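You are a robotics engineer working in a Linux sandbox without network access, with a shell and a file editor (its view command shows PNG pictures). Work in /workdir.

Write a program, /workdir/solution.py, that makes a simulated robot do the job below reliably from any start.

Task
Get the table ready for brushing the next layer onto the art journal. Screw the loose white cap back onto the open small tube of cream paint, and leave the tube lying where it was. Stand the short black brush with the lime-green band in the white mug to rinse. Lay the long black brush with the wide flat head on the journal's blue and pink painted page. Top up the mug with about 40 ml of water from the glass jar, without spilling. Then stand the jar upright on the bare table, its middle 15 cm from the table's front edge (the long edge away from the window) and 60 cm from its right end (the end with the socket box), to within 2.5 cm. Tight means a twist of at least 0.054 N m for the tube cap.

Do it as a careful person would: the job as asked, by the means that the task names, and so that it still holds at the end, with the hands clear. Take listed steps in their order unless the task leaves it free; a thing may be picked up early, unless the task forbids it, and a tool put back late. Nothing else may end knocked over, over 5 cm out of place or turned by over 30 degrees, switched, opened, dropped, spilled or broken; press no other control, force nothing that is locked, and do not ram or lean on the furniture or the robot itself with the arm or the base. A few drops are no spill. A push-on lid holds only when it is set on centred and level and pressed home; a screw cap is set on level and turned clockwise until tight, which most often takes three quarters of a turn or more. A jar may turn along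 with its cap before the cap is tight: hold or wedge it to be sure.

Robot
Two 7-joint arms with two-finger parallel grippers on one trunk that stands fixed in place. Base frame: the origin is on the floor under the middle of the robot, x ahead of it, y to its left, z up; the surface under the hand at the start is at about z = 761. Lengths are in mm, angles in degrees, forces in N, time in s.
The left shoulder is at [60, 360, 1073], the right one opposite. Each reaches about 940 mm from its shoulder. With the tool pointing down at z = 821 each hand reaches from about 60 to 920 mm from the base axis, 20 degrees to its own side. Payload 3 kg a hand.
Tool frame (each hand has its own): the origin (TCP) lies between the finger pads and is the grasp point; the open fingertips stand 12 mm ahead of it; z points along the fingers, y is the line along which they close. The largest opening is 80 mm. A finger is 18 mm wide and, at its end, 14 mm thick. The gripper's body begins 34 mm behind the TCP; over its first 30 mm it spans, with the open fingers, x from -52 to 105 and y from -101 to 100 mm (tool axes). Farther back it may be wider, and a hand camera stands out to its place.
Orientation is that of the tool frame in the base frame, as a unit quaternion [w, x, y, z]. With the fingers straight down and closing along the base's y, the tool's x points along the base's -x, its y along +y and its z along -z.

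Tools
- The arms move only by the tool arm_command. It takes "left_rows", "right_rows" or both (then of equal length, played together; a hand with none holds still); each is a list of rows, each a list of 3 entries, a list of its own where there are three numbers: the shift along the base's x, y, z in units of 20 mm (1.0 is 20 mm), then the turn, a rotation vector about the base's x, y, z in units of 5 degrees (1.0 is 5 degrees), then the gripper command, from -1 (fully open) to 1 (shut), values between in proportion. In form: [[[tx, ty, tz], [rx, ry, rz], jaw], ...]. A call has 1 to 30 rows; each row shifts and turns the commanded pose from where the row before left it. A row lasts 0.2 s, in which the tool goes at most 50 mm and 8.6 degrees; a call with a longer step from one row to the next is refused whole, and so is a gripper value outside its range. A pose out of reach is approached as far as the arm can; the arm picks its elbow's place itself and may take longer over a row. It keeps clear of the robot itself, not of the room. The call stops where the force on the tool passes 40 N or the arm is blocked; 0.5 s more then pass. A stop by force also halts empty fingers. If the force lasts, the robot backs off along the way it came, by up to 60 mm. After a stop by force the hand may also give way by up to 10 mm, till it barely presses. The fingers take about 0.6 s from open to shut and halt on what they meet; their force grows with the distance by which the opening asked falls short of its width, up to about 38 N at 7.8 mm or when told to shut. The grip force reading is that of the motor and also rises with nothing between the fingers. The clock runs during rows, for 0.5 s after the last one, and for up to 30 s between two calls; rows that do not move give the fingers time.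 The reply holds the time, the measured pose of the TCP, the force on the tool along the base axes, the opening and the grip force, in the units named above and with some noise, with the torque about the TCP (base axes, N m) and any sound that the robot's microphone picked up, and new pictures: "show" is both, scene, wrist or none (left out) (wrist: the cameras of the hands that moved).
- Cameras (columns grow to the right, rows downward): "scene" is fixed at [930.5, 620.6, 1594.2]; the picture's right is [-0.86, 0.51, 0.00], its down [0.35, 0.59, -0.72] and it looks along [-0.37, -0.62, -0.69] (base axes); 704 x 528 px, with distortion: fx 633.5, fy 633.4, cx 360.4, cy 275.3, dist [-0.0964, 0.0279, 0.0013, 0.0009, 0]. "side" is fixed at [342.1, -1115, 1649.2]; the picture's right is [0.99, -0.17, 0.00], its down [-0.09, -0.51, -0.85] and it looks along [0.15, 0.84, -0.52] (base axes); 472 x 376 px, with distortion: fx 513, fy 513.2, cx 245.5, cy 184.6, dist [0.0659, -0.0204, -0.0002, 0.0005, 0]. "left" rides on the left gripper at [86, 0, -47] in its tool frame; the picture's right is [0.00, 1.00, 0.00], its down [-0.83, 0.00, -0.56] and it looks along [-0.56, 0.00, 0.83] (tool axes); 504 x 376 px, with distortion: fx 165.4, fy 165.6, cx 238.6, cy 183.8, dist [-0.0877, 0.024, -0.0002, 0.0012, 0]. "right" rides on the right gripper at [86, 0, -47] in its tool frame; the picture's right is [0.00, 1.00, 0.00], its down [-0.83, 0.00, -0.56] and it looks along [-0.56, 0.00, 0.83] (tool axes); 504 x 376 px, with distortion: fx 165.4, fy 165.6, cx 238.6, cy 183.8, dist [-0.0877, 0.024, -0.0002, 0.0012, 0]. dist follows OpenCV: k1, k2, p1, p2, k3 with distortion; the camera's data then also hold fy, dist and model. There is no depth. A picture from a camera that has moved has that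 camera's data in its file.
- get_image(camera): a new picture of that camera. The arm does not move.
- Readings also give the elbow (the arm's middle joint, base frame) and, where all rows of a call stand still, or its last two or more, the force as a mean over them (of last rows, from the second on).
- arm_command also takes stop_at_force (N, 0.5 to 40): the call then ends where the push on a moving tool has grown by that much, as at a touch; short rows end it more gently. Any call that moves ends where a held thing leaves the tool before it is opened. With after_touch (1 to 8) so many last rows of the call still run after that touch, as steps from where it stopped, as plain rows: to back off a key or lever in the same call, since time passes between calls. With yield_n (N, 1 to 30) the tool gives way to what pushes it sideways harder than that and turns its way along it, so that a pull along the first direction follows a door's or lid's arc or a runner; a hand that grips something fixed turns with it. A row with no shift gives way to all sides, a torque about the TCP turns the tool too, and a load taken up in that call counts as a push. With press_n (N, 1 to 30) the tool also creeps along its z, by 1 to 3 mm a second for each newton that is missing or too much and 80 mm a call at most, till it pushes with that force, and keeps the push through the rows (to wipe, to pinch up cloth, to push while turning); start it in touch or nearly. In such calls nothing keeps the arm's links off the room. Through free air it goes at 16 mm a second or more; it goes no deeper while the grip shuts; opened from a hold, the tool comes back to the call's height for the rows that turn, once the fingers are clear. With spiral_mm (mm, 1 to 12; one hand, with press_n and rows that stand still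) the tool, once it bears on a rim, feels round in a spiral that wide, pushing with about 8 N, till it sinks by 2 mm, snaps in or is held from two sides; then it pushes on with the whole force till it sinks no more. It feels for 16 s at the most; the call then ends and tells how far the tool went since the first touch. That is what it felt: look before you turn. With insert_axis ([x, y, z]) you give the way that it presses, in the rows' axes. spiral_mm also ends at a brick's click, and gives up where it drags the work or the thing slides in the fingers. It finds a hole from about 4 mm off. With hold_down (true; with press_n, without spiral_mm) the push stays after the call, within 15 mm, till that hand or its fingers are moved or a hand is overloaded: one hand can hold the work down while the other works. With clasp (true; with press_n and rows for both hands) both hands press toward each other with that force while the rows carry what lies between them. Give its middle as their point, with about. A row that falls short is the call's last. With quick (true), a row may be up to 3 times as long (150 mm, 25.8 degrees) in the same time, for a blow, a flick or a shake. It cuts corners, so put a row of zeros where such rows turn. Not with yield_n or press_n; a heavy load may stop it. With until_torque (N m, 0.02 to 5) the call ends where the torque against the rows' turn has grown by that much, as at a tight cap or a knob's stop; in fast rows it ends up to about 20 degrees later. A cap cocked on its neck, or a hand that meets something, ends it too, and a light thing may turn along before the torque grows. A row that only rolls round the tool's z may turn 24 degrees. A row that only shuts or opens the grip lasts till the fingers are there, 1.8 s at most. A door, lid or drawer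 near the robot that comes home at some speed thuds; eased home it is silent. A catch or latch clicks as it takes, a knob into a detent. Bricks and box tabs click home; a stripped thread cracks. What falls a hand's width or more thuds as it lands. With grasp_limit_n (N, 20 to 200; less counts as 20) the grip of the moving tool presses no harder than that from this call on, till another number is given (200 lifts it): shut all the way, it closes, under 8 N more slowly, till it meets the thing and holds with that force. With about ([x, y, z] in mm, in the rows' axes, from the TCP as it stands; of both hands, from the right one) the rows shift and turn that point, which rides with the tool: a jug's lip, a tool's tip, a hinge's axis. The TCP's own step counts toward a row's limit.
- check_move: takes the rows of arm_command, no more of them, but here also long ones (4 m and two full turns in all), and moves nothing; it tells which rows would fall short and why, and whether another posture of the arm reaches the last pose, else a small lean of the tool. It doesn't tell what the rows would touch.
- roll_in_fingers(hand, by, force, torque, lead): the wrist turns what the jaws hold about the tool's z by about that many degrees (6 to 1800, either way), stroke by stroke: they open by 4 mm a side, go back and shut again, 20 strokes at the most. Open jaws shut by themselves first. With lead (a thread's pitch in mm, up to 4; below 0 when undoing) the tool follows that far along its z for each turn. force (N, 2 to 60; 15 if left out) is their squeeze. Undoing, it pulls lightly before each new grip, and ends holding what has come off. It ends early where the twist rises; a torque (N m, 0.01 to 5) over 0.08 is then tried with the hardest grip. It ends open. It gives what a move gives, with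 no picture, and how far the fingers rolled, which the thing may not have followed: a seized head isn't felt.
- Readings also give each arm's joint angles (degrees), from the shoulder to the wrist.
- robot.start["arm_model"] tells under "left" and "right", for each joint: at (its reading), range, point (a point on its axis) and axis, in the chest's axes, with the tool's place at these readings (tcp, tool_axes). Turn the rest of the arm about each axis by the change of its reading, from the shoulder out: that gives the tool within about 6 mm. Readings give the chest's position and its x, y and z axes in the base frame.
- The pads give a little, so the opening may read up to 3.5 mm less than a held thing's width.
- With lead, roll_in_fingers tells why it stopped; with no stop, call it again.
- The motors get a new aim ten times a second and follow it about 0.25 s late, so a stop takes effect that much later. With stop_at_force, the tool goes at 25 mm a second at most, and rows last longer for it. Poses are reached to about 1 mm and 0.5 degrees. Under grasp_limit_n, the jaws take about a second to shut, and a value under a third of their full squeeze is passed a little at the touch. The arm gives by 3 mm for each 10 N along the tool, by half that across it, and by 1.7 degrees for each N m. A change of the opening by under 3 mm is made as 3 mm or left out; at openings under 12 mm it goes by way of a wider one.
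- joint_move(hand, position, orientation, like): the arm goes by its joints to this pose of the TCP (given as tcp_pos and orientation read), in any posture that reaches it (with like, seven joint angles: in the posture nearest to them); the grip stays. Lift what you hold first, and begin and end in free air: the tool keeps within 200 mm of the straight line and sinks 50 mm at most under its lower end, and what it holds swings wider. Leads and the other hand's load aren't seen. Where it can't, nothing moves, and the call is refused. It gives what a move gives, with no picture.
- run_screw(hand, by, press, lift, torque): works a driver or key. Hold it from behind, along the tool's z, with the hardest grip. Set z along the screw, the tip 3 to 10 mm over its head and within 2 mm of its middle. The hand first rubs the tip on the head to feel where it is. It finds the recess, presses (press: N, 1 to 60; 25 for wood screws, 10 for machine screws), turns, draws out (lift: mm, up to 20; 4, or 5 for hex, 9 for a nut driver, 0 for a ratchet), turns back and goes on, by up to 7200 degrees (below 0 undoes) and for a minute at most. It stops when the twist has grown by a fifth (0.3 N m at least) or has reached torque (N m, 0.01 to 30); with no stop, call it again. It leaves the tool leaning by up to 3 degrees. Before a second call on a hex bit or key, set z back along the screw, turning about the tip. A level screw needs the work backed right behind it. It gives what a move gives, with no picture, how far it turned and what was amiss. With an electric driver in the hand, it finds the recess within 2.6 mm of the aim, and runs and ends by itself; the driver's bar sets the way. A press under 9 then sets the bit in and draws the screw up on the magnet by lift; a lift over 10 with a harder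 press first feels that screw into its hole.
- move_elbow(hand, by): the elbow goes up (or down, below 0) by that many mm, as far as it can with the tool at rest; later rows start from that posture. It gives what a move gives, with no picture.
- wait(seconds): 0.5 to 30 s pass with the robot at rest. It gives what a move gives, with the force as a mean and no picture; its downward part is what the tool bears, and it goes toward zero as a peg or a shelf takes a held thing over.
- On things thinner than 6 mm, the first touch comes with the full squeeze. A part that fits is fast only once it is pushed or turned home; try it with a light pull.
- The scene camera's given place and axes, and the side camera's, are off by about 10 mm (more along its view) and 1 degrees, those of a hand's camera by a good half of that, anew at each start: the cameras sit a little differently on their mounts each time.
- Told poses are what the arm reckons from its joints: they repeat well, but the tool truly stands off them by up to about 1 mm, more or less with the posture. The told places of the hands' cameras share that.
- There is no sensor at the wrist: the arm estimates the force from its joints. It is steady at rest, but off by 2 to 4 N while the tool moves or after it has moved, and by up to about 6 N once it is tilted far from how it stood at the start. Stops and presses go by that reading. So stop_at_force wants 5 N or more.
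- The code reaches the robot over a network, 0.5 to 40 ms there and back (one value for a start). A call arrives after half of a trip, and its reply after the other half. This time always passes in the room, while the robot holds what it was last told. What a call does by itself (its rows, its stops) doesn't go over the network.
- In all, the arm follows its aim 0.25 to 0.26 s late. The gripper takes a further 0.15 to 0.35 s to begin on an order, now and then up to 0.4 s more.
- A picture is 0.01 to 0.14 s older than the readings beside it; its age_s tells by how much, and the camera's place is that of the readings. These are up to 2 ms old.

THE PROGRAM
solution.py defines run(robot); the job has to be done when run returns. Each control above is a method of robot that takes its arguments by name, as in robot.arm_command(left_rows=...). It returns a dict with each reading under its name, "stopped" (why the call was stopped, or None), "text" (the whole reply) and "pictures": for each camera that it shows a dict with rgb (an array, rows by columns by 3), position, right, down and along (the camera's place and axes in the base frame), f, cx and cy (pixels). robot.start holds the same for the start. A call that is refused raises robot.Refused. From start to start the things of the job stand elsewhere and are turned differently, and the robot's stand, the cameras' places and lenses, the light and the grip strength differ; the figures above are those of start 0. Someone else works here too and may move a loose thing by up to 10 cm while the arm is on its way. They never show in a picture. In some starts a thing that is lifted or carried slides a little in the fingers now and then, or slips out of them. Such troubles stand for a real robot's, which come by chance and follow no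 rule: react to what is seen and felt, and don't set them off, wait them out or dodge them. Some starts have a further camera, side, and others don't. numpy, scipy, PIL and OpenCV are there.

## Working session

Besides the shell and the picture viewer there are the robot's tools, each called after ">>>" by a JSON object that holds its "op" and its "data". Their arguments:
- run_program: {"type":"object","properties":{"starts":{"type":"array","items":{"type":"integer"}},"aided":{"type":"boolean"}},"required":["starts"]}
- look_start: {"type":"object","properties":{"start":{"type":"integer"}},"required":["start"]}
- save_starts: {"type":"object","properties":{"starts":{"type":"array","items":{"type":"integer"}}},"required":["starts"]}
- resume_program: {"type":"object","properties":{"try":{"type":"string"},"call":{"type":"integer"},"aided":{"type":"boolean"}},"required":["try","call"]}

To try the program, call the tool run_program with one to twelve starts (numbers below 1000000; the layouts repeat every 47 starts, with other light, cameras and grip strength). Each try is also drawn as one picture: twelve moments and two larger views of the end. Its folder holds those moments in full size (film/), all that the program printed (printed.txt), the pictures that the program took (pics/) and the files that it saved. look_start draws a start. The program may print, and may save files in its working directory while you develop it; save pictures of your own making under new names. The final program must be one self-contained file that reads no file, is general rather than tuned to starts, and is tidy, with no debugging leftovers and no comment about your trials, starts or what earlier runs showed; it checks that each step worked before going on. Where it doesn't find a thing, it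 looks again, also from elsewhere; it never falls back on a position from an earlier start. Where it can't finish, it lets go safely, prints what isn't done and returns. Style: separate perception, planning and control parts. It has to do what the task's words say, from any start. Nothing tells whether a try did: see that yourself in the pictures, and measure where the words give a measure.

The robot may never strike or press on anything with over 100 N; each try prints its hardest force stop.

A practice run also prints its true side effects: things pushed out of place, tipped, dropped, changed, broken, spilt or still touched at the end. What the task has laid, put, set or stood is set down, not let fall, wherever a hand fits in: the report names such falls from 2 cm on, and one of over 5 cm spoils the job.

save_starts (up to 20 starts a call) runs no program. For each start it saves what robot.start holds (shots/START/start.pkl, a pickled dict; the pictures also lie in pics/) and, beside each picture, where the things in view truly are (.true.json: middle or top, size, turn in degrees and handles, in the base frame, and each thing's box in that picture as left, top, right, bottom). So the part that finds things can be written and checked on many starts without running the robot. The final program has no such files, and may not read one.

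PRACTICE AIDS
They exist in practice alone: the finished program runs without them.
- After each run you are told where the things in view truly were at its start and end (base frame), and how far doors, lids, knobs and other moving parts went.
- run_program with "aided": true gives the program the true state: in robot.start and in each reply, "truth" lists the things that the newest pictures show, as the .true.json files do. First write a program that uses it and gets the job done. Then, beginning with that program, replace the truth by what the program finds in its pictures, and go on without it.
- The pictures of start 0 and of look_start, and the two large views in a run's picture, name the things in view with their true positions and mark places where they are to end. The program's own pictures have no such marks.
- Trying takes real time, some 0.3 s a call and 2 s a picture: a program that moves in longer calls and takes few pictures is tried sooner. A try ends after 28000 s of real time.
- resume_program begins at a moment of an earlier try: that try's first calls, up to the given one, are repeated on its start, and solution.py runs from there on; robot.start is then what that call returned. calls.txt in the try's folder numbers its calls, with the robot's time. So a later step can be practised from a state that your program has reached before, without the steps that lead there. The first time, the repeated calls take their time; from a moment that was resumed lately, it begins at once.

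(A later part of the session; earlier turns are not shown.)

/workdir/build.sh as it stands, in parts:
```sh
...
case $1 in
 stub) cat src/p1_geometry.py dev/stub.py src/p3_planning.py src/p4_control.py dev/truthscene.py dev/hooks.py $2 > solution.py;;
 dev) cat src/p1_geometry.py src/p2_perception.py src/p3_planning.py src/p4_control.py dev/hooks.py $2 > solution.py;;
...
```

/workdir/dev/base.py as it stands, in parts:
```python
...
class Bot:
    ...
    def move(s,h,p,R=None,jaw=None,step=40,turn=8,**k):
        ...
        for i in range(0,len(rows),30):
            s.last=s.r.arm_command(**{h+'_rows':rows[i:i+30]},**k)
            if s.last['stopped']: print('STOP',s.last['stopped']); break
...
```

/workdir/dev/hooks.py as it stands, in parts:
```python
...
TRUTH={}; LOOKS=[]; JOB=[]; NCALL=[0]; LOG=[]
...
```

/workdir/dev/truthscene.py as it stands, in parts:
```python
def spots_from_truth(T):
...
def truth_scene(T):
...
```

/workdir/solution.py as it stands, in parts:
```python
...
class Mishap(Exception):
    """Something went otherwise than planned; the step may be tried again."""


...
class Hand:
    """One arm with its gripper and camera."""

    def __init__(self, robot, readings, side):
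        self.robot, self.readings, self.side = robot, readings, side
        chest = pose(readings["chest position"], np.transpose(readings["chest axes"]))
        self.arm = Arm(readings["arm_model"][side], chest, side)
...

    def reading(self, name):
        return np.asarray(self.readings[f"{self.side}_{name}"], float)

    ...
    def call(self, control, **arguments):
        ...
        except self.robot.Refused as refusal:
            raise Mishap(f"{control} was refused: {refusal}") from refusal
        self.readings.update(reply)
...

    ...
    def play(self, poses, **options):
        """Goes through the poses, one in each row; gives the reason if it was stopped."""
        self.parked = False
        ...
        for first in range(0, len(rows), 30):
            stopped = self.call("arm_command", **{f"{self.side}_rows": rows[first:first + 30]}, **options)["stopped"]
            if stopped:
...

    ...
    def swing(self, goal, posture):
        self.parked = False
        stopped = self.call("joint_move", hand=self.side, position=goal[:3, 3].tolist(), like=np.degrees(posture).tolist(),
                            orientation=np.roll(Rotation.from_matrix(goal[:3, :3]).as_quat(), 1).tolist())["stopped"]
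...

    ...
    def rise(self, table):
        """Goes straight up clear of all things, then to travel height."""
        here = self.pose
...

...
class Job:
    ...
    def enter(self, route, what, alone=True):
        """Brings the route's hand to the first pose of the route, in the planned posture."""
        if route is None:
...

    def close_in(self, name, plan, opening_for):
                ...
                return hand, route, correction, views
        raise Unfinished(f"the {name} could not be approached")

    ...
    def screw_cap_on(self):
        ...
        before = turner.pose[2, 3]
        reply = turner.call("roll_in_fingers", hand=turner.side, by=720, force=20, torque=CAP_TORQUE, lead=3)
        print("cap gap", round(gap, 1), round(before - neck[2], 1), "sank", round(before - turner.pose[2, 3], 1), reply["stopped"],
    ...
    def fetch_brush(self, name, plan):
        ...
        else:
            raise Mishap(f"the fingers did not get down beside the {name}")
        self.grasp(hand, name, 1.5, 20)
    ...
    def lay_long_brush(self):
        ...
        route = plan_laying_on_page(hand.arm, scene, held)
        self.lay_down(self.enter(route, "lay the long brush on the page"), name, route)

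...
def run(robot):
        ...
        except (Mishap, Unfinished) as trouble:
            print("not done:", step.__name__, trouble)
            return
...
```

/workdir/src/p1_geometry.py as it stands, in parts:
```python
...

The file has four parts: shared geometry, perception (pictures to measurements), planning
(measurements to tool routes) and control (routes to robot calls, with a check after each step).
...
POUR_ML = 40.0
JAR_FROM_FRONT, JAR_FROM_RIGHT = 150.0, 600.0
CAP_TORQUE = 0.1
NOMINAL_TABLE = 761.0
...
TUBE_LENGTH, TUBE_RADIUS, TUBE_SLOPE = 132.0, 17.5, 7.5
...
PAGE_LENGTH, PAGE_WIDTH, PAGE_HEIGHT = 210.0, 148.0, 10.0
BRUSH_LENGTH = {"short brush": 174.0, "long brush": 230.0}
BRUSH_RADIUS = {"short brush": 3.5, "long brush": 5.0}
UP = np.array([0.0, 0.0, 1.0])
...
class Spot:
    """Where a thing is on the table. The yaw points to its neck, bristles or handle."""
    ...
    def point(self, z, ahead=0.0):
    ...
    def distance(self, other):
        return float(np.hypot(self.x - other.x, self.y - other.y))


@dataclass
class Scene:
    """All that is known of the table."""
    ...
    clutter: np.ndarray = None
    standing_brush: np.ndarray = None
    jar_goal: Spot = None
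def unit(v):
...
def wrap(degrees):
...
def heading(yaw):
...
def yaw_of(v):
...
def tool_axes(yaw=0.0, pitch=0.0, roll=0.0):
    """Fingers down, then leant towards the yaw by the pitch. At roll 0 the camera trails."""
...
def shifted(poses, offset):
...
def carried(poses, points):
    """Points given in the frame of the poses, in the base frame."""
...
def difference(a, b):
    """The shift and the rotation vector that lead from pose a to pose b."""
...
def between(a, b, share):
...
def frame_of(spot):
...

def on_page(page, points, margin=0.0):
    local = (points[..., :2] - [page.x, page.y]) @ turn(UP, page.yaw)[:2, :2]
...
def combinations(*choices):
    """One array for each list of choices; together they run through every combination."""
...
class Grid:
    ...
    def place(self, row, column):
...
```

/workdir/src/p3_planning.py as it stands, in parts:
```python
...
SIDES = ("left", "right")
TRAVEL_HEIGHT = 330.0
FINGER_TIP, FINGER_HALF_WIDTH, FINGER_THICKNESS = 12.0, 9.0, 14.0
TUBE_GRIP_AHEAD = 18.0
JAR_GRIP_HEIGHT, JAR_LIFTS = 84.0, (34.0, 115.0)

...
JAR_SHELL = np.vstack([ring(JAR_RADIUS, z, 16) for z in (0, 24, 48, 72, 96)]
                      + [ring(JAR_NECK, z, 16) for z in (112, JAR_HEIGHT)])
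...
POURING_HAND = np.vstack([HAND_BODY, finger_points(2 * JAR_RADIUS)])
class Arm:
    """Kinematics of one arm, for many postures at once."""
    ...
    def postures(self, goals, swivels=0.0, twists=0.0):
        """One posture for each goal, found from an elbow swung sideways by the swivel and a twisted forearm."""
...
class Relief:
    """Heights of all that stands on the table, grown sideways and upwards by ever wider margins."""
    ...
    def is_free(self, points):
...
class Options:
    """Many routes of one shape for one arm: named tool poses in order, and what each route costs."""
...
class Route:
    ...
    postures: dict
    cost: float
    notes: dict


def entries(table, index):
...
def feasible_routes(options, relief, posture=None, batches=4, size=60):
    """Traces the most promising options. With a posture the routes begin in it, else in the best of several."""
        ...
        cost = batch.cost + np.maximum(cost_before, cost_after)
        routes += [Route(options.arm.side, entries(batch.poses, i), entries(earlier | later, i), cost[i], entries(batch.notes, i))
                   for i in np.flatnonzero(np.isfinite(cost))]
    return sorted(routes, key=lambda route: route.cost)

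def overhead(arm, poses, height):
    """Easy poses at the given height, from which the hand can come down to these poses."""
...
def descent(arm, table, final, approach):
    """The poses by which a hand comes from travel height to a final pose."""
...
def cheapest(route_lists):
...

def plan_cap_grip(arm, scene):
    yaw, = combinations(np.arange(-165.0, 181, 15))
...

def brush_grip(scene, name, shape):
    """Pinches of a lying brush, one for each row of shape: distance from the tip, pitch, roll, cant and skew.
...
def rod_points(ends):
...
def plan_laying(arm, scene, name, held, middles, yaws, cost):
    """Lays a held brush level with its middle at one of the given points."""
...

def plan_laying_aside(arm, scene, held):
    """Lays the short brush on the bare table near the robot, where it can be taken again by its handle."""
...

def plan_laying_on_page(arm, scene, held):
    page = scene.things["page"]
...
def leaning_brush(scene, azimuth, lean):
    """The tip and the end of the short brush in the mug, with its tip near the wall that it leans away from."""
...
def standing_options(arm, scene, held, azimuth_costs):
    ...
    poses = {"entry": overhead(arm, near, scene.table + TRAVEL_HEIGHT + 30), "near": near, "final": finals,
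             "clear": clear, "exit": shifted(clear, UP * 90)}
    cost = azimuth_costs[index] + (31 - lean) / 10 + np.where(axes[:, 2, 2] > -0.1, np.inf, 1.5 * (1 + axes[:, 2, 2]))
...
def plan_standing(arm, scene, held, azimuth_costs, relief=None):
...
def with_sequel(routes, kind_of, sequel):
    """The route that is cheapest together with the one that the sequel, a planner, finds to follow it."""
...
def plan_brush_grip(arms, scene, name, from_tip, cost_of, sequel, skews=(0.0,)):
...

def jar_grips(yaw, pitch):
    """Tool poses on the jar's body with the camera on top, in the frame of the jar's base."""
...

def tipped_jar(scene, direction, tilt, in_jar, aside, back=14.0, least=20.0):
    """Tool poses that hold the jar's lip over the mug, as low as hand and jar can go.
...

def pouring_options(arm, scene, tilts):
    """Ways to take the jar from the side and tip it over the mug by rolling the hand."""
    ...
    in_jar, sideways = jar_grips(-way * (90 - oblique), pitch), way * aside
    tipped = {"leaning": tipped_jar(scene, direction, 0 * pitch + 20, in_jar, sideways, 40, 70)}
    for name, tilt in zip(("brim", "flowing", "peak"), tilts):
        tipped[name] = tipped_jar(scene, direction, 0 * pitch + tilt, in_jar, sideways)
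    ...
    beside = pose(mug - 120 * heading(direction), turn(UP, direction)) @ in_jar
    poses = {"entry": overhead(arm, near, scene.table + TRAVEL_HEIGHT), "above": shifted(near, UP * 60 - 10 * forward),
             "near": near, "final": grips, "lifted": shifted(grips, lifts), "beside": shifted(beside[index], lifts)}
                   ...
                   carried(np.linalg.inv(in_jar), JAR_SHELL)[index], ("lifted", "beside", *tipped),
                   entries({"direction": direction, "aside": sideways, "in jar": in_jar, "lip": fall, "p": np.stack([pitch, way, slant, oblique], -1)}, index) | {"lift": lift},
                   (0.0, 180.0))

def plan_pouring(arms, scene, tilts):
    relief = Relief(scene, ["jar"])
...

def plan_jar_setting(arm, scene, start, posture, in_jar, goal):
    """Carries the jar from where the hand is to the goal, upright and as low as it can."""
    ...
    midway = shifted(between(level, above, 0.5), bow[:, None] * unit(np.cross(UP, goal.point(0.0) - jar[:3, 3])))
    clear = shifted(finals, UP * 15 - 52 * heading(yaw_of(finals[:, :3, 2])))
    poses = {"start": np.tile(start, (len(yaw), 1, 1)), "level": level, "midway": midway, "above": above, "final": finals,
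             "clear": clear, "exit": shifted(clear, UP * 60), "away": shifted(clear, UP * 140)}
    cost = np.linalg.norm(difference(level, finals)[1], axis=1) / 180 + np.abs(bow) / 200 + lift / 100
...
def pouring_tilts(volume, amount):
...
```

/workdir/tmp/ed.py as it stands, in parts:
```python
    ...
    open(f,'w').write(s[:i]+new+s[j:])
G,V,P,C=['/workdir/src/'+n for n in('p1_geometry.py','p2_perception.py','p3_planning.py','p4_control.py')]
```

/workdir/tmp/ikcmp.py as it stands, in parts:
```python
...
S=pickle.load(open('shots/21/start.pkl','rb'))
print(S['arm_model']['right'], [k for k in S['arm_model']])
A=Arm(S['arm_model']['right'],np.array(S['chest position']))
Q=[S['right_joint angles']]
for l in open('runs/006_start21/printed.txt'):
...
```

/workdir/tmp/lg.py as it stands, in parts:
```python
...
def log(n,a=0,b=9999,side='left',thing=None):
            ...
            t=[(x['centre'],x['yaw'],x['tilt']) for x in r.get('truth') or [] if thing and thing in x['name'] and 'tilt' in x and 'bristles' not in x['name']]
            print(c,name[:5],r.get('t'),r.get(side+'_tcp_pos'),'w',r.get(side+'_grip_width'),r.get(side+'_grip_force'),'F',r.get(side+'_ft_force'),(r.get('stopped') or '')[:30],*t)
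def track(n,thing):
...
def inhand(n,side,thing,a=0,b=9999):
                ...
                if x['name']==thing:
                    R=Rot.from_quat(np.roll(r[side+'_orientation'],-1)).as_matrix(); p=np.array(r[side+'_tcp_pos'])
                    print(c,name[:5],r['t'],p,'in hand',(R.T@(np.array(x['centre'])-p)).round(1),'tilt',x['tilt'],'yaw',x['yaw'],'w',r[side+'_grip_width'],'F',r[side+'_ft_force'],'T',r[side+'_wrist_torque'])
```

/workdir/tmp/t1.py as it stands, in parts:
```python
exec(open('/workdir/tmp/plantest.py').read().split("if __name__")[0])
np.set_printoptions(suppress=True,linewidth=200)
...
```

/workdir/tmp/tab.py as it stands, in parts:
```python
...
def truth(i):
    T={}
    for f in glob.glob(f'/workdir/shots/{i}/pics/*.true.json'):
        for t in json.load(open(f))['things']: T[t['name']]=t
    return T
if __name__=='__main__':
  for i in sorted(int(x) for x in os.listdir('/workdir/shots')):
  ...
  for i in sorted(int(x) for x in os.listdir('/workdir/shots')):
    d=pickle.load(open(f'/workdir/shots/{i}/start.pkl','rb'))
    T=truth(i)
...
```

```bash
cd /workdir; cat > src/p4_control.py <<'EOF'
# ======================================================================================
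# Control
# ======================================================================================

SURVEY_HEIGHT = 245.0
SURVEY = {"left": [(410, 250, 0, -20, 0), (560, 110, -45, -12, 0), (650, 350, -20, -12, 0), (740, 110, 35, -10, 0),
                   (800, 200, 20, 25, 180)],
          "right": [(400, -190, 0, -22, 0), (400, -450, -80, -10, 0), (640, -330, -20, -12, 0), (570, -70, 45, -12, 0),
                    (760, -90, 70, -5, 0), (800, -260, 0, 25, 180)]}
SECOND_SURVEY = {"left": [(380, 420, -30, -15, 0), (400, 60, -20, -25, 0), (620, 230, 40, -20, 0), (760, 300, -40, 0, 0),
                          (790, 50, -15, 20, 180)],
                 "right": [(380, -330, 30, -15, 0), (520, -520, -20, -20, 0), (560, -200, -30, -20, 0), (740, -420, 40, 0, 0),
                           (800, -130, 15, 20, 180)]}
TRIES = 5
POUR_TOLERANCE = 9.0


class Mishap(Exception):
    """Something went otherwise than planned; the step may be tried again."""


@dataclass
class Load:
    """What a hand holds: its name, its width and where it sits in the hand."""
    name: str
    width: float
    held: np.ndarray = None


class Hand:
    """One arm with its gripper and camera."""

    def __init__(self, robot, readings, side):
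        self.robot, self.readings, self.side = robot, readings, side
        chest = pose(readings["chest position"], np.transpose(readings["chest axes"]))
        self.arm = Arm(readings["arm_model"][side], chest, side)
        self.jaw = -1.0
        self.load = None
        self.parked = False

    def reading(self, name):
        return np.asarray(self.readings[f"{self.side}_{name}"], float)

    @property
    def pose(self):
        return pose(self.reading("tcp_pos"), Rotation.from_quat(np.roll(self.reading("orientation"), -1)).as_matrix())

    @property
    def posture(self):
        return np.radians(self.reading("joint angles"))

    @property
    def width(self):
        return float(self.reading("grip_width"))

    def call(self, control, **arguments):
        try:
            reply = getattr(self.robot, control)(**arguments)
        except self.robot.Refused as refusal:
            raise Mishap(f"{control} was refused: {refusal}") from refusal
        self.readings.update(reply)
        self.check_load()
        return reply

    def check_load(self):
        if self.load and self.width < 0.6 * self.load.width - 1:
            name, self.load = self.load.name, None
            raise Mishap(f"the {name} slipped out of the fingers")

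    def command(self, rows, **options):
        return self.call("arm_command", **{f"{self.side}_rows": rows}, **options)["stopped"]

    def stay(self, count, **options):
        return self.command([[[0, 0, 0], [0, 0, 0], self.jaw]] * count, **options)

    def play(self, poses, **options):
        """Goes through the poses, one in each row; gives the reason if it was stopped."""
        self.parked = False
        poses = np.array([self.pose, *poses])
        rows = [[(shift / 20).tolist(), (spin / 5).tolist(), self.jaw] for shift, spin in zip(*difference(poses[:-1], poses[1:]))]
        for first in range(0, len(rows), 30):
            stopped = self.command(rows[first:first + 30], **options)
            if stopped:
                return stopped
        return None

    def glide(self, *goals, shift=45.0, spin=8.0):
        """Goes along straight lines through the goals, by at most this shift and spin in a row."""
        stopped = self.play(eased_steps([self.pose, *goals], shift, spin))
        miss, twist = map(np.linalg.norm, difference(self.pose, goals[-1]))
        if stopped or miss > 12 or twist > 5:
            raise Mishap(stopped or f"the {self.side} hand fell short of its goal")

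    def feel(self, goal, slow, force=6.0):
        """Goes to the goal, slowly for the last part, and stops at a touch. Gives the distance that was left."""
        shift = difference(self.pose, goal)[0]
        stages = [(shifted(goal, -unit(shift) * slow), 5.0)] if np.linalg.norm(shift) > slow + 3 else []
        for stage, step in stages + [(goal, 1.5)]:
            if self.play(eased_steps([self.pose, stage], step, 2.0), stop_at_force=force):
                break
        return float(difference(self.pose, goal)[0] @ unit(shift))

    def swing(self, goal, posture=None):
        """Goes by the joints to a pose at travel height."""
        self.parked = False
        posture = self.arm.postures(goal[None])[0][0] if posture is None else posture
        stopped = self.call("joint_move", hand=self.side, position=goal[:3, 3].tolist(), like=np.degrees(posture).tolist(),
                            orientation=np.roll(Rotation.from_matrix(goal[:3, :3]).as_quat(), 1).tolist())["stopped"]
        if stopped:
            raise Mishap(stopped)

    def open(self, width):
        self.load, self.jaw = None, float(np.clip(1 - width / 40, -1, 1))
        self.stay(3)

    def shut(self):
        self.jaw = 1.0
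        self.stay(3)

    def rise(self, table):
        """Goes straight up clear of all things, then to travel height."""
        here = self.pose
        if here[2, 3] < table + TRAVEL_HEIGHT - 20:
            clear = shifted(here, UP * max(0.0, table + 220 - here[2, 3]))
            self.play(eased_steps([here, clear, overhead(self.arm, clear, table + TRAVEL_HEIGHT)], 45.0, 8.0))
        if self.pose[2, 3] < table + TRAVEL_HEIGHT - 60:
            raise Mishap(f"the {self.side} hand could not rise")

    def park(self, table):
        if not self.parked:
            self.rise(table)
            self.swing(parking_pose(self.arm, table))
            self.parked = True

    def picture(self):
        self.call("wait", seconds=0.5)
        return self.robot.get_image(camera=self.side)["pictures"][self.side]


class Job:
    """The steps of the task. Each checks its result, and can be begun anew after a mishap."""

    def __init__(self, robot):
        readings = dict(robot.start)
        self.hands = {side: Hand(robot, readings, side) for side in SIDES}
        self.arms = {side: hand.arm for side, hand in self.hands.items()}
        self.scene = Scene()
        self.sight = Sight(self.scene)
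        self.tube_home = None
        self.first_volume = None

    def persist(self, step):
        """Tries a step until it is done; after a mishap all is put down and the table is surveyed again."""
        for attempt in range(TRIES):
            try:
                if attempt or not self.scene.things:
                    self.put_all_down()
                    self.survey()
                step()
                return True
            except Mishap as mishap:
                print(f"trouble: {mishap}")
        return False

    def finish(self):
        """Leaves both hands empty and clear of the table."""
        for _ in range(TRIES):
            try:
                self.put_all_down()
                for hand in self.hands.values():
                    hand.park(self.scene.table)
                return
            except Mishap as mishap:
                print(f"trouble: {mishap}")

    def put_all_down(self):
        ways = {"cap": self.put_cap_down, "tube": self.put_tube_home, "jar": self.put_jar_at_goal,
                "short brush": self.lay_brush_aside, "long brush": self.lay_brush_aside}
        for hand in (self.hands["right"], self.hands["left"]):
            if hand.load:
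                ways[hand.load.name](hand)

    # ---- looking and getting there

    def look(self, hand):
        picture = hand.picture()
        return self.sight.view(hand.side, picture, hand.pose, hand.width)

    def survey(self):
        views = []
        for tour in (SURVEY, SECOND_SURVEY):
            for side, stops in tour.items():
                views += self.look_around(self.hands[side], stops)
            missing = self.sight.take_in(views)
            if not missing:
                return
        raise Mishap("not found: " + ", ".join(missing))

    def look_around(self, hand, stops):
        self.make_way_for(hand)
        views = []
        for x, y, yaw, pitch, roll in stops:
            goal = pose([x, y, NOMINAL_TABLE + SURVEY_HEIGHT], tool_axes(yaw, pitch, roll))
            if not views or roll:
                hand.rise(NOMINAL_TABLE)
                hand.swing(overhead(hand.arm, goal, NOMINAL_TABLE + TRAVEL_HEIGHT))
            if not views:
                hand.open(80)
            hand.glide(goal)
            views.append(self.look(hand))
        return views

    def make_way_for(self, hand):
        for other in self.hands.values():
            if other is not hand and not other.load:
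                other.park(self.scene.table)

    def enter(self, route, name):
        """Brings the route's hand to the first pose of the route, in the planned posture."""
        if route is None:
            raise Mishap(f"there is no safe way for the {name}")
        hand = self.hands[route.side]
        self.make_way_for(hand)
        hand.rise(self.scene.table)
        hand.swing(route.poses["entry"], route.postures["entry"])
        return hand

    def close_in(self, name, plan):
        """Comes down to just over a thing, looking on the way; plans anew if something has been moved.

        Gives the hand, the route and the shift and turn by which the thing was found off its planned place.
        """
        for _ in range(TRIES):
            planned, route = dict(self.scene.things), plan()
            hand, views = self.enter(route, name), []
            if not hand.load:
                hand.open(route.opening)
            for stage in [stage for stage in ("entry", "above", "near") if stage in route.poses]:
                if views:
                    hand.glide(route.poses[stage])
                views.append(self.look(hand))
                if not self.sight.follow(name, views):
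                    raise Mishap(f"the {name} is no longer where it was")
                if any(spot.differs(planned[other]) for other, spot in self.scene.things.items()):
                    break
            else:
                return hand, route, displacement(name, planned[name], self.scene.things[name])
        raise Mishap(f"the {name} could not be approached")

    def grasp(self, hand, name, least, most, retreat):
        """Shuts the fingers on the thing between them and takes it off the map."""
        opening = hand.width
        hand.shut()
        width = hand.width
        if not least < width < most:
            hand.open(opening)
            hand.glide(retreat, shift=15.0)
            raise Mishap(f"the fingers closed to {width:.0f} mm on the {name}")
        hand.load = Load(name, width)
        del self.scene.things[name]

    def fetch(self, name, plan, least, most):
        """Takes a round thing or the tube and lifts it; gives the hand and its route."""
        hand, route, correction = self.close_in(name, plan)
        near, final, lifted = (correction @ route.poses[stage] for stage in ("near", "final", "lifted"))
        hand.glide(near, between(near, final, 0.2), shift=15.0)
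        if hand.feel(final, slow=6) > 3:
            hand.glide(near, shift=15.0)
            raise Mishap(f"the fingers met something on the way to the {name}")
        spot = self.scene.things[name]
        self.grasp(hand, name, least, most, near)
        if name == "tube" and self.tube_home is None:
            self.tube_home = spot
        hand.load.held = route.notes.get("held")
        hand.glide(lifted, shift=10.0)
        return hand, route

    def confirm(self, name, hand, expected, reach, views):
        """Checks that a thing that has been let go is seen where it should be."""
        self.scene.things[name] = expected
        if not self.sight.follow(name, views) or self.scene.things[name].distance(expected) > reach:
            raise Mishap(f"the {name} is not where it was put")

    # ---- the cap

    def cap_tube(self):
        scene, turner, holder = self.scene, self.hands["right"], self.hands["left"]
        if scene.capped and scene.things["tube"].lies_like(self.tube_home):
            return
        if not scene.capped:
            _, route = self.fetch("cap", lambda: plan_cap_grip(turner.arm, scene), 30, 38)
            turner.glide(route.poses["waiting"], shift=25.0)
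        _, route = self.fetch("tube", lambda: plan_tube_grip(holder.arm, scene), 30, 46)
        if not scene.capped:
            turner.check_load()
            holder.glide(*(route.poses[stage] for stage in ("turned", "tipped", "shown")), shift=20.0, spin=5.0)
            self.look(holder)
            self.screw_on(turner, holder, self.set_cap_on_neck(turner, holder))
        self.put_tube_home(holder)

    def set_cap_on_neck(self, turner, holder):
        """Looks at the neck from three sides and lowers the cap onto it; gives the neck's tip."""
        guess = carried(holder.pose, NECK_IN_HAND[None])[0]
        stops, views = neck_viewpoints(guess), []
        turner.glide(shifted(turner.pose, UP * (stops[0, 2, 3] + 25 - turner.pose[2, 3])), shifted(stops[0], UP * 25), shift=30.0)
        for stop in stops:
            turner.glide(stop)
            views.append(self.look(turner))
        holder.check_load()
        neck, cap = self.sight.neck(views, guess), self.sight.held_cap(views[-1])
        if neck is None or cap is None:
            raise Mishap("the neck or the cap cannot be made out")
        touching = pose(neck - CAPPING_AXES @ cap, CAPPING_AXES)
        turner.glide(shifted(touching, UP * 16), shifted(touching, UP * 7), shift=12.0)
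        gap = turner.feel(shifted(touching, -UP * 12), slow=19)
        print("  dbg cap", np.round(cap, 1), np.round(neck - guess, 1), round(gap, 1))
        turner.stay(5, press_n=6)
        return neck

    def screw_on(self, turner, holder, neck):
        cap, height, turner.load = turner.load, turner.pose[2, 3], None
        reply = turner.call("roll_in_fingers", hand=turner.side, by=720, force=20, torque=CAP_TORQUE, lead=CAP_LEAD)
        print("  dbg roll", reply["fingers rolled"], round(height - turner.pose[2, 3], 1), reply["stopped"])
        if "torque" not in (reply["stopped"] or "") or reply["fingers rolled"] < 250:
            turner.call("roll_in_fingers", hand=turner.side, by=-720, force=20, lead=-CAP_LEAD)
            turner.shut()
            turner.load = cap
            turner.glide(shifted(turner.pose, UP * 30), shift=5.0)
            raise Mishap("the cap did not run down its thread")
        self.scene.capped = True
        turner.open(70)
        turner.glide(shifted(turner.pose, UP * 40))
        self.look(turner)
        holder.check_load()

    def put_cap_down(self, hand):
        waiting = waiting_pose(self.scene)
        height = max(hand.pose[2, 3] + 30, waiting[2, 3])
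        hand.glide(shifted(hand.pose, UP * 30), shifted(waiting, UP * (height - waiting[2, 3])), waiting, shift=25.0)
        hand.feel(shifted(waiting, UP * (self.scene.table + CAP_GRIP_HEIGHT - waiting[2, 3])), slow=10)
        hand.open(56)
        hand.glide(waiting)

    def put_tube_home(self, hand):
        self.make_way_for(hand)
        route = plan_tube_return(hand.arm, self.scene, hand.pose, hand.posture, self.tube_home)
        if route is None:
            raise Mishap("there is no safe way to lay the tube down")
        hand.glide(*(route.poses[stage] for stage in ("tipped", "turned", "near")), shift=20.0, spin=5.0)
        hand.feel(route.poses["final"], slow=14)
        hand.open(66)
        hand.glide(route.poses["near"], shift=20.0)
        hand.glide(shifted(route.poses["near"], UP * 60))
        self.confirm("tube", hand, self.tube_home, 20, [self.look(hand)])

    # ---- the brushes

    def fetch_brush(self, name, plan):
        """Takes a lying brush; close to the journal, the fingers feel for the gap beside it."""
        hand, route, _ = self.close_in(name, plan)
        (grip,), (held,), (to_journal,) = brush_grip(self.scene, name, route.notes["shape"][None])
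        for _ in range(TRIES):
            hand.glide(shifted(grip, UP * 22), shifted(grip, UP * 16), shift=12.0)
            gap = hand.feel(grip, slow=16)
            print("  dbg", name, route.side, route.notes["shape"], "gap", round(gap, 1), to_journal.round(1))
            if gap < 3:
                break
            grip = shifted(grip, to_journal * (-1.3 if gap > 7 else 0.9))
            hand.glide(shifted(hand.pose, UP * 10))
        else:
            raise Mishap(f"the fingers did not get down beside the {name}")
        self.grasp(hand, name, 1.5, 20, route.poses["near"])
        hand.load.held = held
        hand.glide(shifted(grip, UP * 40), shift=12.0)
        return hand

    def lay_brush(self, hand, route, correction):
        name = hand.load.name
        near, final = correction @ route.poses["near"], correction @ route.poses["final"]
        hand.glide(near)
        hand.feel(final, slow=14)
        hand.open(route.opening)
        hand.glide(near, shift=20.0)
        hand.glide(shifted(near, UP * 80))
        laid = correction @ frame_of(Spot(*route.notes["middle"][:2], route.notes["yaw"]))
        self.confirm(name, hand, Spot(*laid[:2, 3], yaw_of(laid[:3, 0])), 30, [self.look(hand)])

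    def lay_brush_aside(self, hand):
        route = plan_laying_aside(hand.arm, self.scene, hand.load.name, hand.load.held)
        self.enter(route, hand.load.name).glide(route.poses["above"])
        self.lay_brush(hand, route, np.eye(4))

    def stand_short_brush(self):
        scene = self.scene
        if scene.standing_brush is not None:
            return
        sides = rate_leaning_sides(self.arms, scene)
        if plan_short_brush_grip(self.arms, scene, sides) is None:
            self.lay_brush_aside(self.fetch_brush("short brush", lambda: plan_any_brush_grip(self.arms, scene, "short brush")))
        hand = self.fetch_brush("short brush", lambda: plan_short_brush_grip(self.arms, scene, sides))
        _, route, correction = self.close_in("mug", lambda: plan_standing(hand.arm, scene, hand.load.held, sides))
        near, final, clear, away = (correction @ route.poses[stage] for stage in ("near", "final", "clear", "away"))
        hand.glide(near)
        gap = hand.feel(final, slow=8)
        print("  dbg stand", route.notes["azimuth"], route.notes["lean"], round(gap, 1), hand.width)
        if gap > 15:
            hand.glide(near, shift=15.0)
            raise Mishap("the short brush did not go down into the mug")
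        hand.open(route.opening)
        hand.glide(clear, shift=8.0)
        views = [self.look(hand)]
        hand.glide(away)
        scene.standing_brush = self.sight.standing_brush(views + [self.look(hand)])
        if scene.standing_brush is None:
            raise Mishap("the short brush is not seen in the mug")

    def lay_long_brush(self):
        scene = self.scene
        hand = self.fetch_brush("long brush", lambda: plan_long_brush_grip(self.arms, scene))
        _, route, correction = self.close_in("page", lambda: plan_laying_on_page(hand.arm, scene, hand.load.held))
        self.lay_brush(hand, route, correction)

    # ---- the water

    def pour_and_set_jar(self):
        scene = self.scene
        if plan_pouring(self.arms, scene) is None:
            self.put_jar_at_goal(self.fetch("jar", lambda: plan_jar_fetching(self.arms, scene), 55, 68)[0])
        hand, route = self.fetch("jar", lambda: plan_pouring(self.arms, scene), 64, 76)
        mug = scene.things["mug"]
        views = [self.look(hand)]
        for _ in range(3):
            self.sight.follow("mug", views)
            if scene.things["mug"].distance(mug) > 20:
                raise Mishap("the mug has been moved")
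            hand.glide(displacement("mug", mug, scene.things["mug"]) @ route.poses["beside"], shift=18.0, spin=4.0)
            views = [self.look(hand)]
            volume = self.water_in_hand(hand, views[0])
            self.first_volume = self.first_volume or volume
            owed = POUR_ML - (self.first_volume - volume)
            print("  dbg owed", round(owed, 1), round(volume, 1), route.side, route.notes["p"], route.notes["aside"], route.notes["lift"])
            if owed < POUR_TOLERANCE:
                break
            self.pour(hand, route, mug, volume, owed)
        self.put_jar_at_goal(hand)

    def water_in_hand(self, hand, view):
        hand.load.held = self.sight.held_jar(view, hand.load.held)
        return self.sight.water_volume(view, hand.load.held)

    def pour(self, hand, route, planned_mug, volume, amount):
        """Tips the jar to just short of its brim, checks the mug and the grip once more, and pours briskly."""
        def holding(tilts, **where):
            return tipped_jar(self.scene, route.notes["direction"], np.array(tilts), hand.load.held, route.notes["aside"], **where)

        tilts = pouring_tilts(volume, amount)
        hand.glide(holding(LEANING_TILT, **LEANING), shift=12.0, spin=3.0)
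        view = self.look(hand)
        if not self.sight.follow("mug", [view]) or self.scene.things["mug"].distance(planned_mug) > 20:
            raise Mishap("the mug has been moved")
        hand.glide(*holding(np.linspace(LEANING_TILT, tilts[0], 3)[1:]), shift=10.0, spin=2.5)
        hand.load.held = self.sight.held_jar(self.look(hand), hand.load.held)
        stopped = hand.play(holding(tilts[1:]))
        self.look(hand)
        hand.glide(*holding(np.linspace(tilts[0], LEANING_TILT, 3)[:2]), holding(LEANING_TILT, **LEANING), shift=12.0, spin=4.0)
        if stopped:
            raise Mishap(stopped)

    def put_jar_at_goal(self, hand):
        scene = self.scene
        route = plan_jar_setting(hand.arm, scene, hand.pose, hand.posture, hand.load.held, scene.jar_goal)
        if route is None:
            raise Mishap("there is no safe way to set the jar down")
        hand.glide(*(route.poses[stage] for stage in ("level", "midway", "above")), shift=20.0, spin=4.0)
        final = route.poses["final"] @ np.linalg.inv(hand.load.held) @ self.sight.held_jar(self.look(hand), hand.load.held)
        hand.glide(shifted(final, UP * 20), shift=12.0, spin=4.0)
        hand.feel(shifted(final, -UP * 8), slow=18, force=5.0)
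        hand.open(80)
        hand.glide(route.poses["clear"], shift=12.0)
        views = [self.look(hand)]
        hand.glide(route.poses["away"])
        self.confirm("jar", hand, scene.jar_goal, 12, views + [self.look(hand)])


def run(robot):
    job = Job(robot)
    steps = {"screw the cap onto the tube": job.cap_tube,
             "stand the short brush in the mug": job.stand_short_brush,
             "lay the long brush on the page": job.lay_long_brush,
             "top up the mug and stand the jar in its place": job.pour_and_set_jar}
    undone = list(itertools.dropwhile(lambda task: job.persist(steps[task]), steps))
    job.finish()
    print("not done: " + "; ".join(undone) if undone else "all done")
EOF
cat > tmp/e.py <<'EOF'
import sys; sys.path.insert(0,'/workdir/tmp')
from ed import *
sub(G,'CAP_TORQUE = 0.1','CAP_TORQUE, CAP_LEAD = 0.1, 3.0')
sub(G,'''        return float(np.hypot(self.x - other.x, self.y - other.y))
''','''        return float(np.hypot(self.x - other.x, self.y - other.y))

    def differs(self, other, reach=10.0, angle=15.0):
        return self.distance(other) > reach or abs(wrap(self.yaw - other.yaw)) > angle
''')
sub(C,'scene.capped and scene.things["tube"].lies_like(self.tube_home)','scene.capped and not scene.things["tube"].differs(self.tube_home, 20)')
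sub(G,'    standing_brush: np.ndarray = None','    capped: bool = False\n    standing_brush: np.ndarray = None')
sub(G,'def on_page','''def displacement(name, planned, found):
    """The move that takes a thing from its planned to its found spot; the turn of a round thing does not matter."""
    if name in ("cap", "mug", "jar"):
        found = replace(found, yaw=planned.yaw)
    return frame_of(found) @ np.linalg.inv(frame_of(planned))


def on_page''')
sub(P,'TUBE_GRIP_AHEAD = 18.0','''CAP_GRIP_HEIGHT, TUBE_GRIP_HEIGHT, TUBE_GRIP_AHEAD = 13.5, 14.5, 18.0
NECK_IN_HAND = np.array([TUBE_GRIP_AHEAD - TUBE_LENGTH / 2, 0.0, 1.2])
CAPPING_YAW = 100.0
CAPPING_AXES = tool_axes(CAPPING_YAW)
LEANING_TILT, LEANING = 20.0, {"back": 40.0, "least": 70.0}
POURING_TILTS = {"brim": 38.0, "flowing": 62.0, "peak": 84.0}''')
sub(P,'''    cost: float
    notes: dict
''','''    cost: float
    opening: float
    notes: dict
''')
sub(P,'''cost[i], entries(batch.notes, i))
''','''cost[i], options.opening,
                         entries(batch.notes, i))
''')
sub(P,'def overhead','''def eased_steps(path, shift, spin):
    """Poses along straight lines through the path, at most this far apart, with a gentle start and end."""
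    poses = []
    for a, b in zip(path, path[1:]):
        length = max(np.linalg.norm(part) / most for part, most in zip(difference(a, b), (shift, spin)))
        pace = np.ones(int(length) + 1 + 2 * (length > 2))
        pace[[0, -1]] = 0.5
        poses += [between(a, b, share) for share in np.cumsum(pace) / pace.sum()]
    return poses


def parking_pose(arm, table):
    outward = np.sign(arm.shoulder[1])
    return pose(arm.shoulder * [1, 1, 0] + [290, 170 * outward, table + TRAVEL_HEIGHT + 20], tool_axes(20 * outward))


def overhead''')
block(P,'def plan_cap_grip','def brush_grip(','''def waiting_pose(scene):
    """Where the right hand waits with the cap, low over the bare table."""
    return pose([scene.jar_goal.x + 10, min(scene.jar_goal.y - 80, -230), scene.table + 55], tool_axes(40))


def neck_viewpoints(neck):
    """Tool poses from which the camera sees the upright neck past the held cap."""
    axes = tool_axes(CAPPING_YAW + np.array([-60.0, 55, 0]))
    return pose(neck - axes @ [30.0, 0, 34], axes)


def plan_cap_grip(arm, scene):
    yaw, = combinations(np.arange(-120.0, 181, 15))
    grips = pose(scene.things["cap"].point(scene.table + CAP_GRIP_HEIGHT), tool_axes(yaw))
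    poses = descent(arm, scene.table, grips, shifted(grips, UP * 45))
    neck = np.array([scene.jar_goal.x + 60, 60, scene.table + 200])
    later = {"waiting": waiting_pose(scene)} | {f"view {i}": stop for i, stop in enumerate(neck_viewpoints(neck))}
    poses |= {"lifted": poses["near"]} | {name: np.tile(stop, (len(yaw), 1, 1)) for name, stop in later.items()}
    return cheapest([feasible_routes(Options(arm, poses, np.abs(yaw - 20) / 180, 56, "final"), Relief(scene, ["cap"]))])


def tube_grip(scene, tube):
    return pose(tube.point(scene.table + TUBE_GRIP_HEIGHT, TUBE_GRIP_AHEAD), tool_axes(tube.yaw, TUBE_SLOPE))


def tube_transfer(level, other, round_about):
    """Two poses between a hold of the level tube and another hold of it, and the cost of that way round."""
    yaw = yaw_of(level[:, :3, 1]) - 90
    way = wrap(yaw_of(other[:, :3, 1]) - 90 - yaw)
    way = way - 360 * np.sign(way) * round_about
    pitch = np.degrees(np.arccos((-other[:, 2, 2]).clip(-1, 1)))
    turned, tipped = (pose((level + share * (other - level))[:, :3, 3] * [1, 1, 0] + UP * height[:, None], tool_axes(yaw + share * way, lean))
                      for share, lean, height in ((0.45, TUBE_SLOPE, level[:, 2, 3] + 15), (0.8, pitch / 2, other[:, 2, 3])))
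    return turned, tipped, np.where(np.abs(way) < 300, np.abs(way) / 180, np.inf)


def tube_options(arm, poses, cost):
    crimp = np.tile([[TUBE_GRIP_AHEAD + TUBE_LENGTH / 2, y, 0] for y in (-26, 0, 26)], (len(cost), 1, 1))
    return Options(arm, poses, cost, 66, "final", crimp, ("lifted", "turned", "tipped", "shown"))


def plan_tube_grip(arm, scene):
    """Takes the tube and holds it neck up over the bare table, the fingers towards the other arm."""
    x, y, height, yaw, round_about = combinations([60.0, 20, 100], [0.0, 60, 120], [150.0, 175, 200], [-90.0, -75, -105], [0, 1])
    shown = pose(np.stack([scene.jar_goal.x + x, y, scene.table + height], -1), tool_axes(yaw, 90))
    grips = np.tile(tube_grip(scene, scene.things["tube"]), (len(x), 1, 1))
    near = shifted(grips, UP * 55)
    turned, tipped, cost = tube_transfer(near, shown, round_about)
    poses = descent(arm, scene.table, grips, near) | {"lifted": near, "turned": turned, "tipped": tipped, "shown": shown}
    cost = cost + np.abs(x - 60) / 80 + np.abs(y - 40) / 150 + (height - 150) / 60 + np.abs(yaw + 90) / 30
    return cheapest([feasible_routes(tube_options(arm, poses, cost), Relief(scene, ["tube"]))])


def plan_tube_return(arm, scene, start, posture, home):
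    starts, finals = np.tile(start, (2, 1, 1)), np.tile(tube_grip(scene, home), (2, 1, 1))
    near = shifted(finals, UP * 55)
    turned, tipped, cost = tube_transfer(near, starts, np.arange(2))
    poses = {"start": starts, "tipped": tipped, "turned": turned, "near": near, "final": finals}
    return cheapest([feasible_routes(tube_options(arm, poses, cost), Relief(scene, ["tube"]), posture)])


''')
block(P,'def plan_laying_aside','def plan_laying_on_page','''def plan_laying_aside(arm, scene, name, held):
    """Lays a brush on the bare table near the robot, where it is easy to take again."""
    yaw, x, y = combinations([0.0, 30, -30, 60, -60, 90, -90], [40.0, 0], [0.0, 60, -60, -120])
    middles = scene.jar_goal.point(scene.table) + np.stack([x, y, 0 * x], -1)
    footprints = middles[:, None] + np.linspace(-125, 125, 14)[:, None] * heading(yaw)[:, None]
    cost = np.where(Relief(scene, [name]).is_free(footprints), np.abs(yaw) / 90 + np.abs(y) / 100, np.inf)
    return plan_laying(arm, scene, name, held, middles, yaw, cost)


''')
sub(P,'''"clear": clear, "exit": shifted(clear, UP * 90)}''','''"clear": clear, "away": shifted(clear, UP * 90)}''')
sub(P,'def jar_grips','''def plan_short_brush_grip(arms, scene, azimuth_costs):
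    """Takes the short brush near the end of its handle, so that it can be stood in the mug."""
    relief = Relief(scene, ["short brush"])
    return plan_brush_grip(arms, scene, "short brush", [152.0, 140, 162], lambda reach: abs(reach - 152) / 15,
                           lambda arm, held: plan_standing(arm, scene, held, azimuth_costs, relief))


def plan_any_brush_grip(arms, scene, name):
    """Takes an awkwardly placed brush wherever the fingers fit, to lay it aside."""
    return plan_brush_grip(arms, scene, name, [90.0, 70, 50, 30, 110, 130, 150], lambda reach: ((reach - 90) / 40) ** 2,
                           lambda arm, held: plan_laying_aside(arm, scene, name, held), (0, 20, -20, 35, -35, 48, -48, 60, -60))


def plan_long_brush_grip(arms, scene):
    return plan_brush_grip(arms, scene, "long brush", [110.0, 85, 135, 60, 160, 185], lambda reach: ((reach - 110) / 35) ** 2,
                           lambda arm, held: plan_laying_on_page(arm, scene, held), (0, 20, -20, 35, -35))


def jar_grips''')
sub(P,'def pouring_options(arm, scene, tilts):','def pouring_options(arm, scene):')
sub(P,'''    tipped = {"leaning": tipped_jar(scene, direction, 0 * pitch + 20, in_jar, sideways, 40, 70)}
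    for name, tilt in zip(("brim", "flowing", "peak"), tilts):''','''    tipped = {"leaning": tipped_jar(scene, direction, 0 * pitch + LEANING_TILT, in_jar, sideways, **LEANING)}
    for name, tilt in POURING_TILTS.items():''')
sub(P,'"above": shifted(near, UP * 60 - 10 * forward)','"above": shifted(near, UP * 95 - 10 * forward)')
sub(P,'"in jar": in_jar, "lip"','"held": in_jar, "lip"')
block(P,'def plan_pouring','def plan_jar_setting','''def with_jar_setting(arms, scene, routes, last):
    return with_sequel(routes, lambda route: (route.side, *np.degrees(route.postures[last]) // 20),
                       lambda route: plan_jar_setting(arms[route.side], scene, route.poses[last], route.postures[last],
                                                      route.notes["held"], scene.jar_goal))


def plan_pouring(arms, scene):
    relief = Relief(scene, ["jar"])
    routes = [route for arm in arms.values() for route in feasible_routes(pouring_options(arm, scene), relief, batches=8, size=120)]
    return with_jar_setting(arms, scene, routes, "beside")


def plan_jar_fetching(arms, scene):
    """Takes a hemmed-in jar from above by its neck, to carry it to where it can be taken from the side."""
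    relief, jar, routes = Relief(scene, ["jar"]), scene.things["jar"].point(scene.table), []
    for arm in arms.values():
        swerve, pitch, lift = combinations(np.arange(-90.0, 91, 30), [20.0, 35, 50], JAR_LIFTS)
        axes = tool_axes(yaw_of(jar - arm.shoulder) + swerve, pitch)
        in_jar, grips = pose(UP * JAR_NECK_GRIP_HEIGHT, axes), pose(jar + UP * JAR_NECK_GRIP_HEIGHT, axes)
        poses = descent(arm, scene.table, grips, shifted(grips, UP * 45)) | {"lifted": shifted(grips, UP * lift[:, None])}
        routes += feasible_routes(Options(arm, poses, np.abs(swerve) / 90 + lift / 100, 80, "final", notes={"held": in_jar}), relief)
    return with_jar_setting(arms, scene, routes, "lifted")


def rate_leaning_sides(arms, scene, count=12):
    """For each side to which the brush may lean in the mug, the cost of the best pour that it leaves open."""
    relief = Relief(scene, ["jar", "short brush"])
    routes = [route for arm in arms.values() for route in feasible_routes(pouring_options(arm, scene), relief, size=300)]
    rods = rod_points(leaning_brush(scene, *combinations(np.arange(count) * 360.0 / count, [30.0, 38.0])))[:, 14::3]
    costs = np.full(count, 30.0)
    for route in {(route.side, route.notes["direction"], route.notes["aside"]): route for route in routes[::-1]}.values():
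        poses = np.array([route.poses[name] for name in ("beside", "leaning", *POURING_TILTS)])
        swept = carried(poses, np.vstack([POURING_HAND, carried(np.linalg.inv(route.notes["held"]), JAR_SHELL)])).reshape(-1, 3)
        gap = np.linalg.norm(rods[:, :, None] - swept[swept[:, 2] < scene.table + 220], axis=-1).reshape(count, -1).min(1)
        costs = np.minimum(costs, route.cost + ((55 - gap).clip(0) / 10) ** 2)
    return costs - costs.min()


''')
sub(P,'JAR_GRIP_HEIGHT, JAR_LIFTS = 84.0, (34.0, 115.0)','JAR_GRIP_HEIGHT, JAR_NECK_GRIP_HEIGHT, JAR_LIFTS = 84.0, 124.5, (34.0, 115.0)')
sub(P,'clear = shifted(finals, UP * 15 - 52 * heading(yaw_of(finals[:, :3, 2])))','clear = shifted(finals, UP * 15 - 52 * finals[:, :3, 2])')
sub(P,'"clear": clear, "exit": shifted(clear, UP * 60), "away": shifted(clear, UP * 140)}','"clear": clear, "away": shifted(clear, UP * 95)}')
EOF
python tmp/e.py
cat > dev/stub.py <<'EOF'
class Sight:
    def __init__(s,scene): s.scene=scene; s.n=0
    def view(s,side,pic,pose_,width): return pic
    def take_in(s,views):
        sc=truth_scene(list(TRUTH.values())); me=s.scene
        if me.jar_goal is None: me.clutter,me.jar_goal=sc.clutter,sc.jar_goal
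        me.things=sc.things
        if me.capped: me.things.pop('cap',None)
        me.standing_brush=s.standing_brush(views)
        if me.standing_brush is not None: me.things.pop('short brush')
        return []
    def follow(s,name,views):
        for n,sp in spots_from_truth(list(TRUTH.values())).items():
            if n in s.scene.things: s.scene.things[n]=sp
        return True
    def held_cap(s,view):
        r=carried(np.linalg.inv(JOB[0].hands['right'].pose),np.array([TRUTH['cap']['centre']]))[0]; return r+[0,0,9]
    def neck(s,views,guess):
        t=TRUTH['small cream paint tube']; return np.array(t['centre'])+UP*66
    def standing_brush(s,views):
        t=TRUTH['lime-banded brush']
        if t['centre'][2]<820: return None
        a=heading(t['yaw'])*np.cos(np.radians(t['tilt']))-UP*np.sin(np.radians(t['tilt']))
        return np.array(t['centre'])+np.array([[92.],[-82]])*a
    def held_jar(s,view,held): return held
    def water_volume(s,view,held):
        s.n+=1; return 199. if s.n==1 else 159.
EOF
cat > tmp/plantest.py <<'EOF'
import sys,time,pickle,json,glob
for f in ('src/p1_geometry.py','src/p3_planning.py','dev/truthscene.py'): exec(compile(open('/workdir/'+f).read(),f,'exec'))
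def load(i):
    S=pickle.load(open(f'/workdir/shots/{i}/start.pkl','rb'))
    T=[t for f in glob.glob(f'/workdir/shots/{i}/pics/*.true.json') for t in json.load(open(f))['things']]
    chest=pose(S['chest position'],np.eye(3))
    return truth_scene(T),{s:Arm(S['arm_model'][s],chest,s) for s in SIDES}
def d(r,*k):
    if r is None: return 'NONE'
    f=r.poses['final']; return f"{r.side[0]} c{r.cost:.1f} p{np.degrees(np.arccos(np.clip(-f[2,2],-1,1))):.0f} "+' '.join(str(np.round(r.notes[x]).astype(int)).replace('  ',' ').replace('  ',' ') for x in k)
def whole(sc,arms):
    t0=time.time(); o=[]
    o.append(d(plan_cap_grip(arms['right'],sc))); sc.things.pop('cap'); r=plan_tube_grip(arms['left'],sc); o.append(d(r))
    if r: o.append(d(plan_tube_return(arms['left'],sc,r.poses['shown'],r.postures['shown'],sc.things['tube'])))
    az=rate_leaning_sides(arms,sc)
    g=plan_short_brush_grip(arms,sc,az); o.append('lime '+d(g,'shape'))
    if not g:
        g=plan_any_brush_grip(arms,sc,'short brush'); o.append('aside '+d(g,'shape'))
        sc.things['short brush']=Spot(sc.jar_goal.x+40,sc.jar_goal.y,0)
        g=plan_short_brush_grip(arms,sc,az); o.append('lime '+d(g,'shape'))
    if g:
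        s=plan_standing(arms[g.side],sc,g.notes['held'],az); o.append(d(s,'azimuth','lean')+f" az{az[int(s.notes['azimuth']/30)]:.1f}"); sc.standing_brush=leaning_brush(sc,s.notes['azimuth'],np.array(37.))
    sc.things.pop('short brush')
    g=plan_long_brush_grip(arms,sc); o.append('wide '+d(g,'shape'))
    sc.things['long brush']=replace(sc.things['page'],yaw=27.)
    p=plan_pouring(arms,sc); o.append('pour '+d(p,"p","aside",'lift'))
    if not p:
        o.append('fetch '+d(plan_jar_fetching(arms,sc))); sc.things['jar']=sc.jar_goal; o.append(d(plan_pouring(arms,sc),'p','aside','lift'))
    return '|'.join(o)+f' {time.time()-t0:.0f}s'
if __name__=='__main__':
  for i in map(int,sys.argv[1:]): print(i,whole(*load(i)),flush=True)
EOF
export OMP_NUM_THREADS=1 OPENBLAS_NUM_THREADS=1; python tmp/plantest.py $(seq 0 2 33) > tmp/o1 2>&1 & python tmp/plantest.py $(seq 1 2 33) > tmp/o2 2>&1; wait; cat tmp/o1 tmp/o2 | sort -n
```

```text
                                            ~~~~~^^^^^^^^^^
                                            ~~~~~^^^^^^^^^^
                     ^^^^^^^^^^^^^^^^
                     ^^^^^^^^^^^^^^^^
               ~~~~~~~~~~~~~^^^^^^^^^^^^^^^^^^
               ~~~~~~~~~~~~~^^^^^^^^^^^^^^^^^^
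    for i in map(int,sys.argv[1:]): print(i,whole(*load(i)),flush=True)
    for i in map(int,sys.argv[1:]): print(i,whole(*load(i)),flush=True)
    neck = np.array([scene.jar_goal.x + 60, 60, scene.table + 200])
    neck = np.array([scene.jar_goal.x + 60, 60, scene.table + 200])
    o.append(d(plan_cap_grip(arms['right'],sc))); sc.things.pop('cap'); r=plan_tube_grip(arms['left'],sc); o.append(d(r))
    o.append(d(plan_cap_grip(arms['right'],sc))); sc.things.pop('cap'); r=plan_tube_grip(arms['left'],sc); o.append(d(r))
  File "/workdir/tmp/plantest.py", line 13, in whole
  File "/workdir/tmp/plantest.py", line 13, in whole
  File "/workdir/tmp/plantest.py", line 31, in <module>
  File "/workdir/tmp/plantest.py", line 31, in <module>
  File "src/p3_planning.py", line 326, in plan_cap_grip
  File "src/p3_planning.py", line 326, in plan_cap_grip
AttributeError: 'NoneType' object has no attribute 'x'
AttributeError: 'NoneType' object has no attribute 'x'
Traceback (most recent call last):
Traceback (most recent call last):
```

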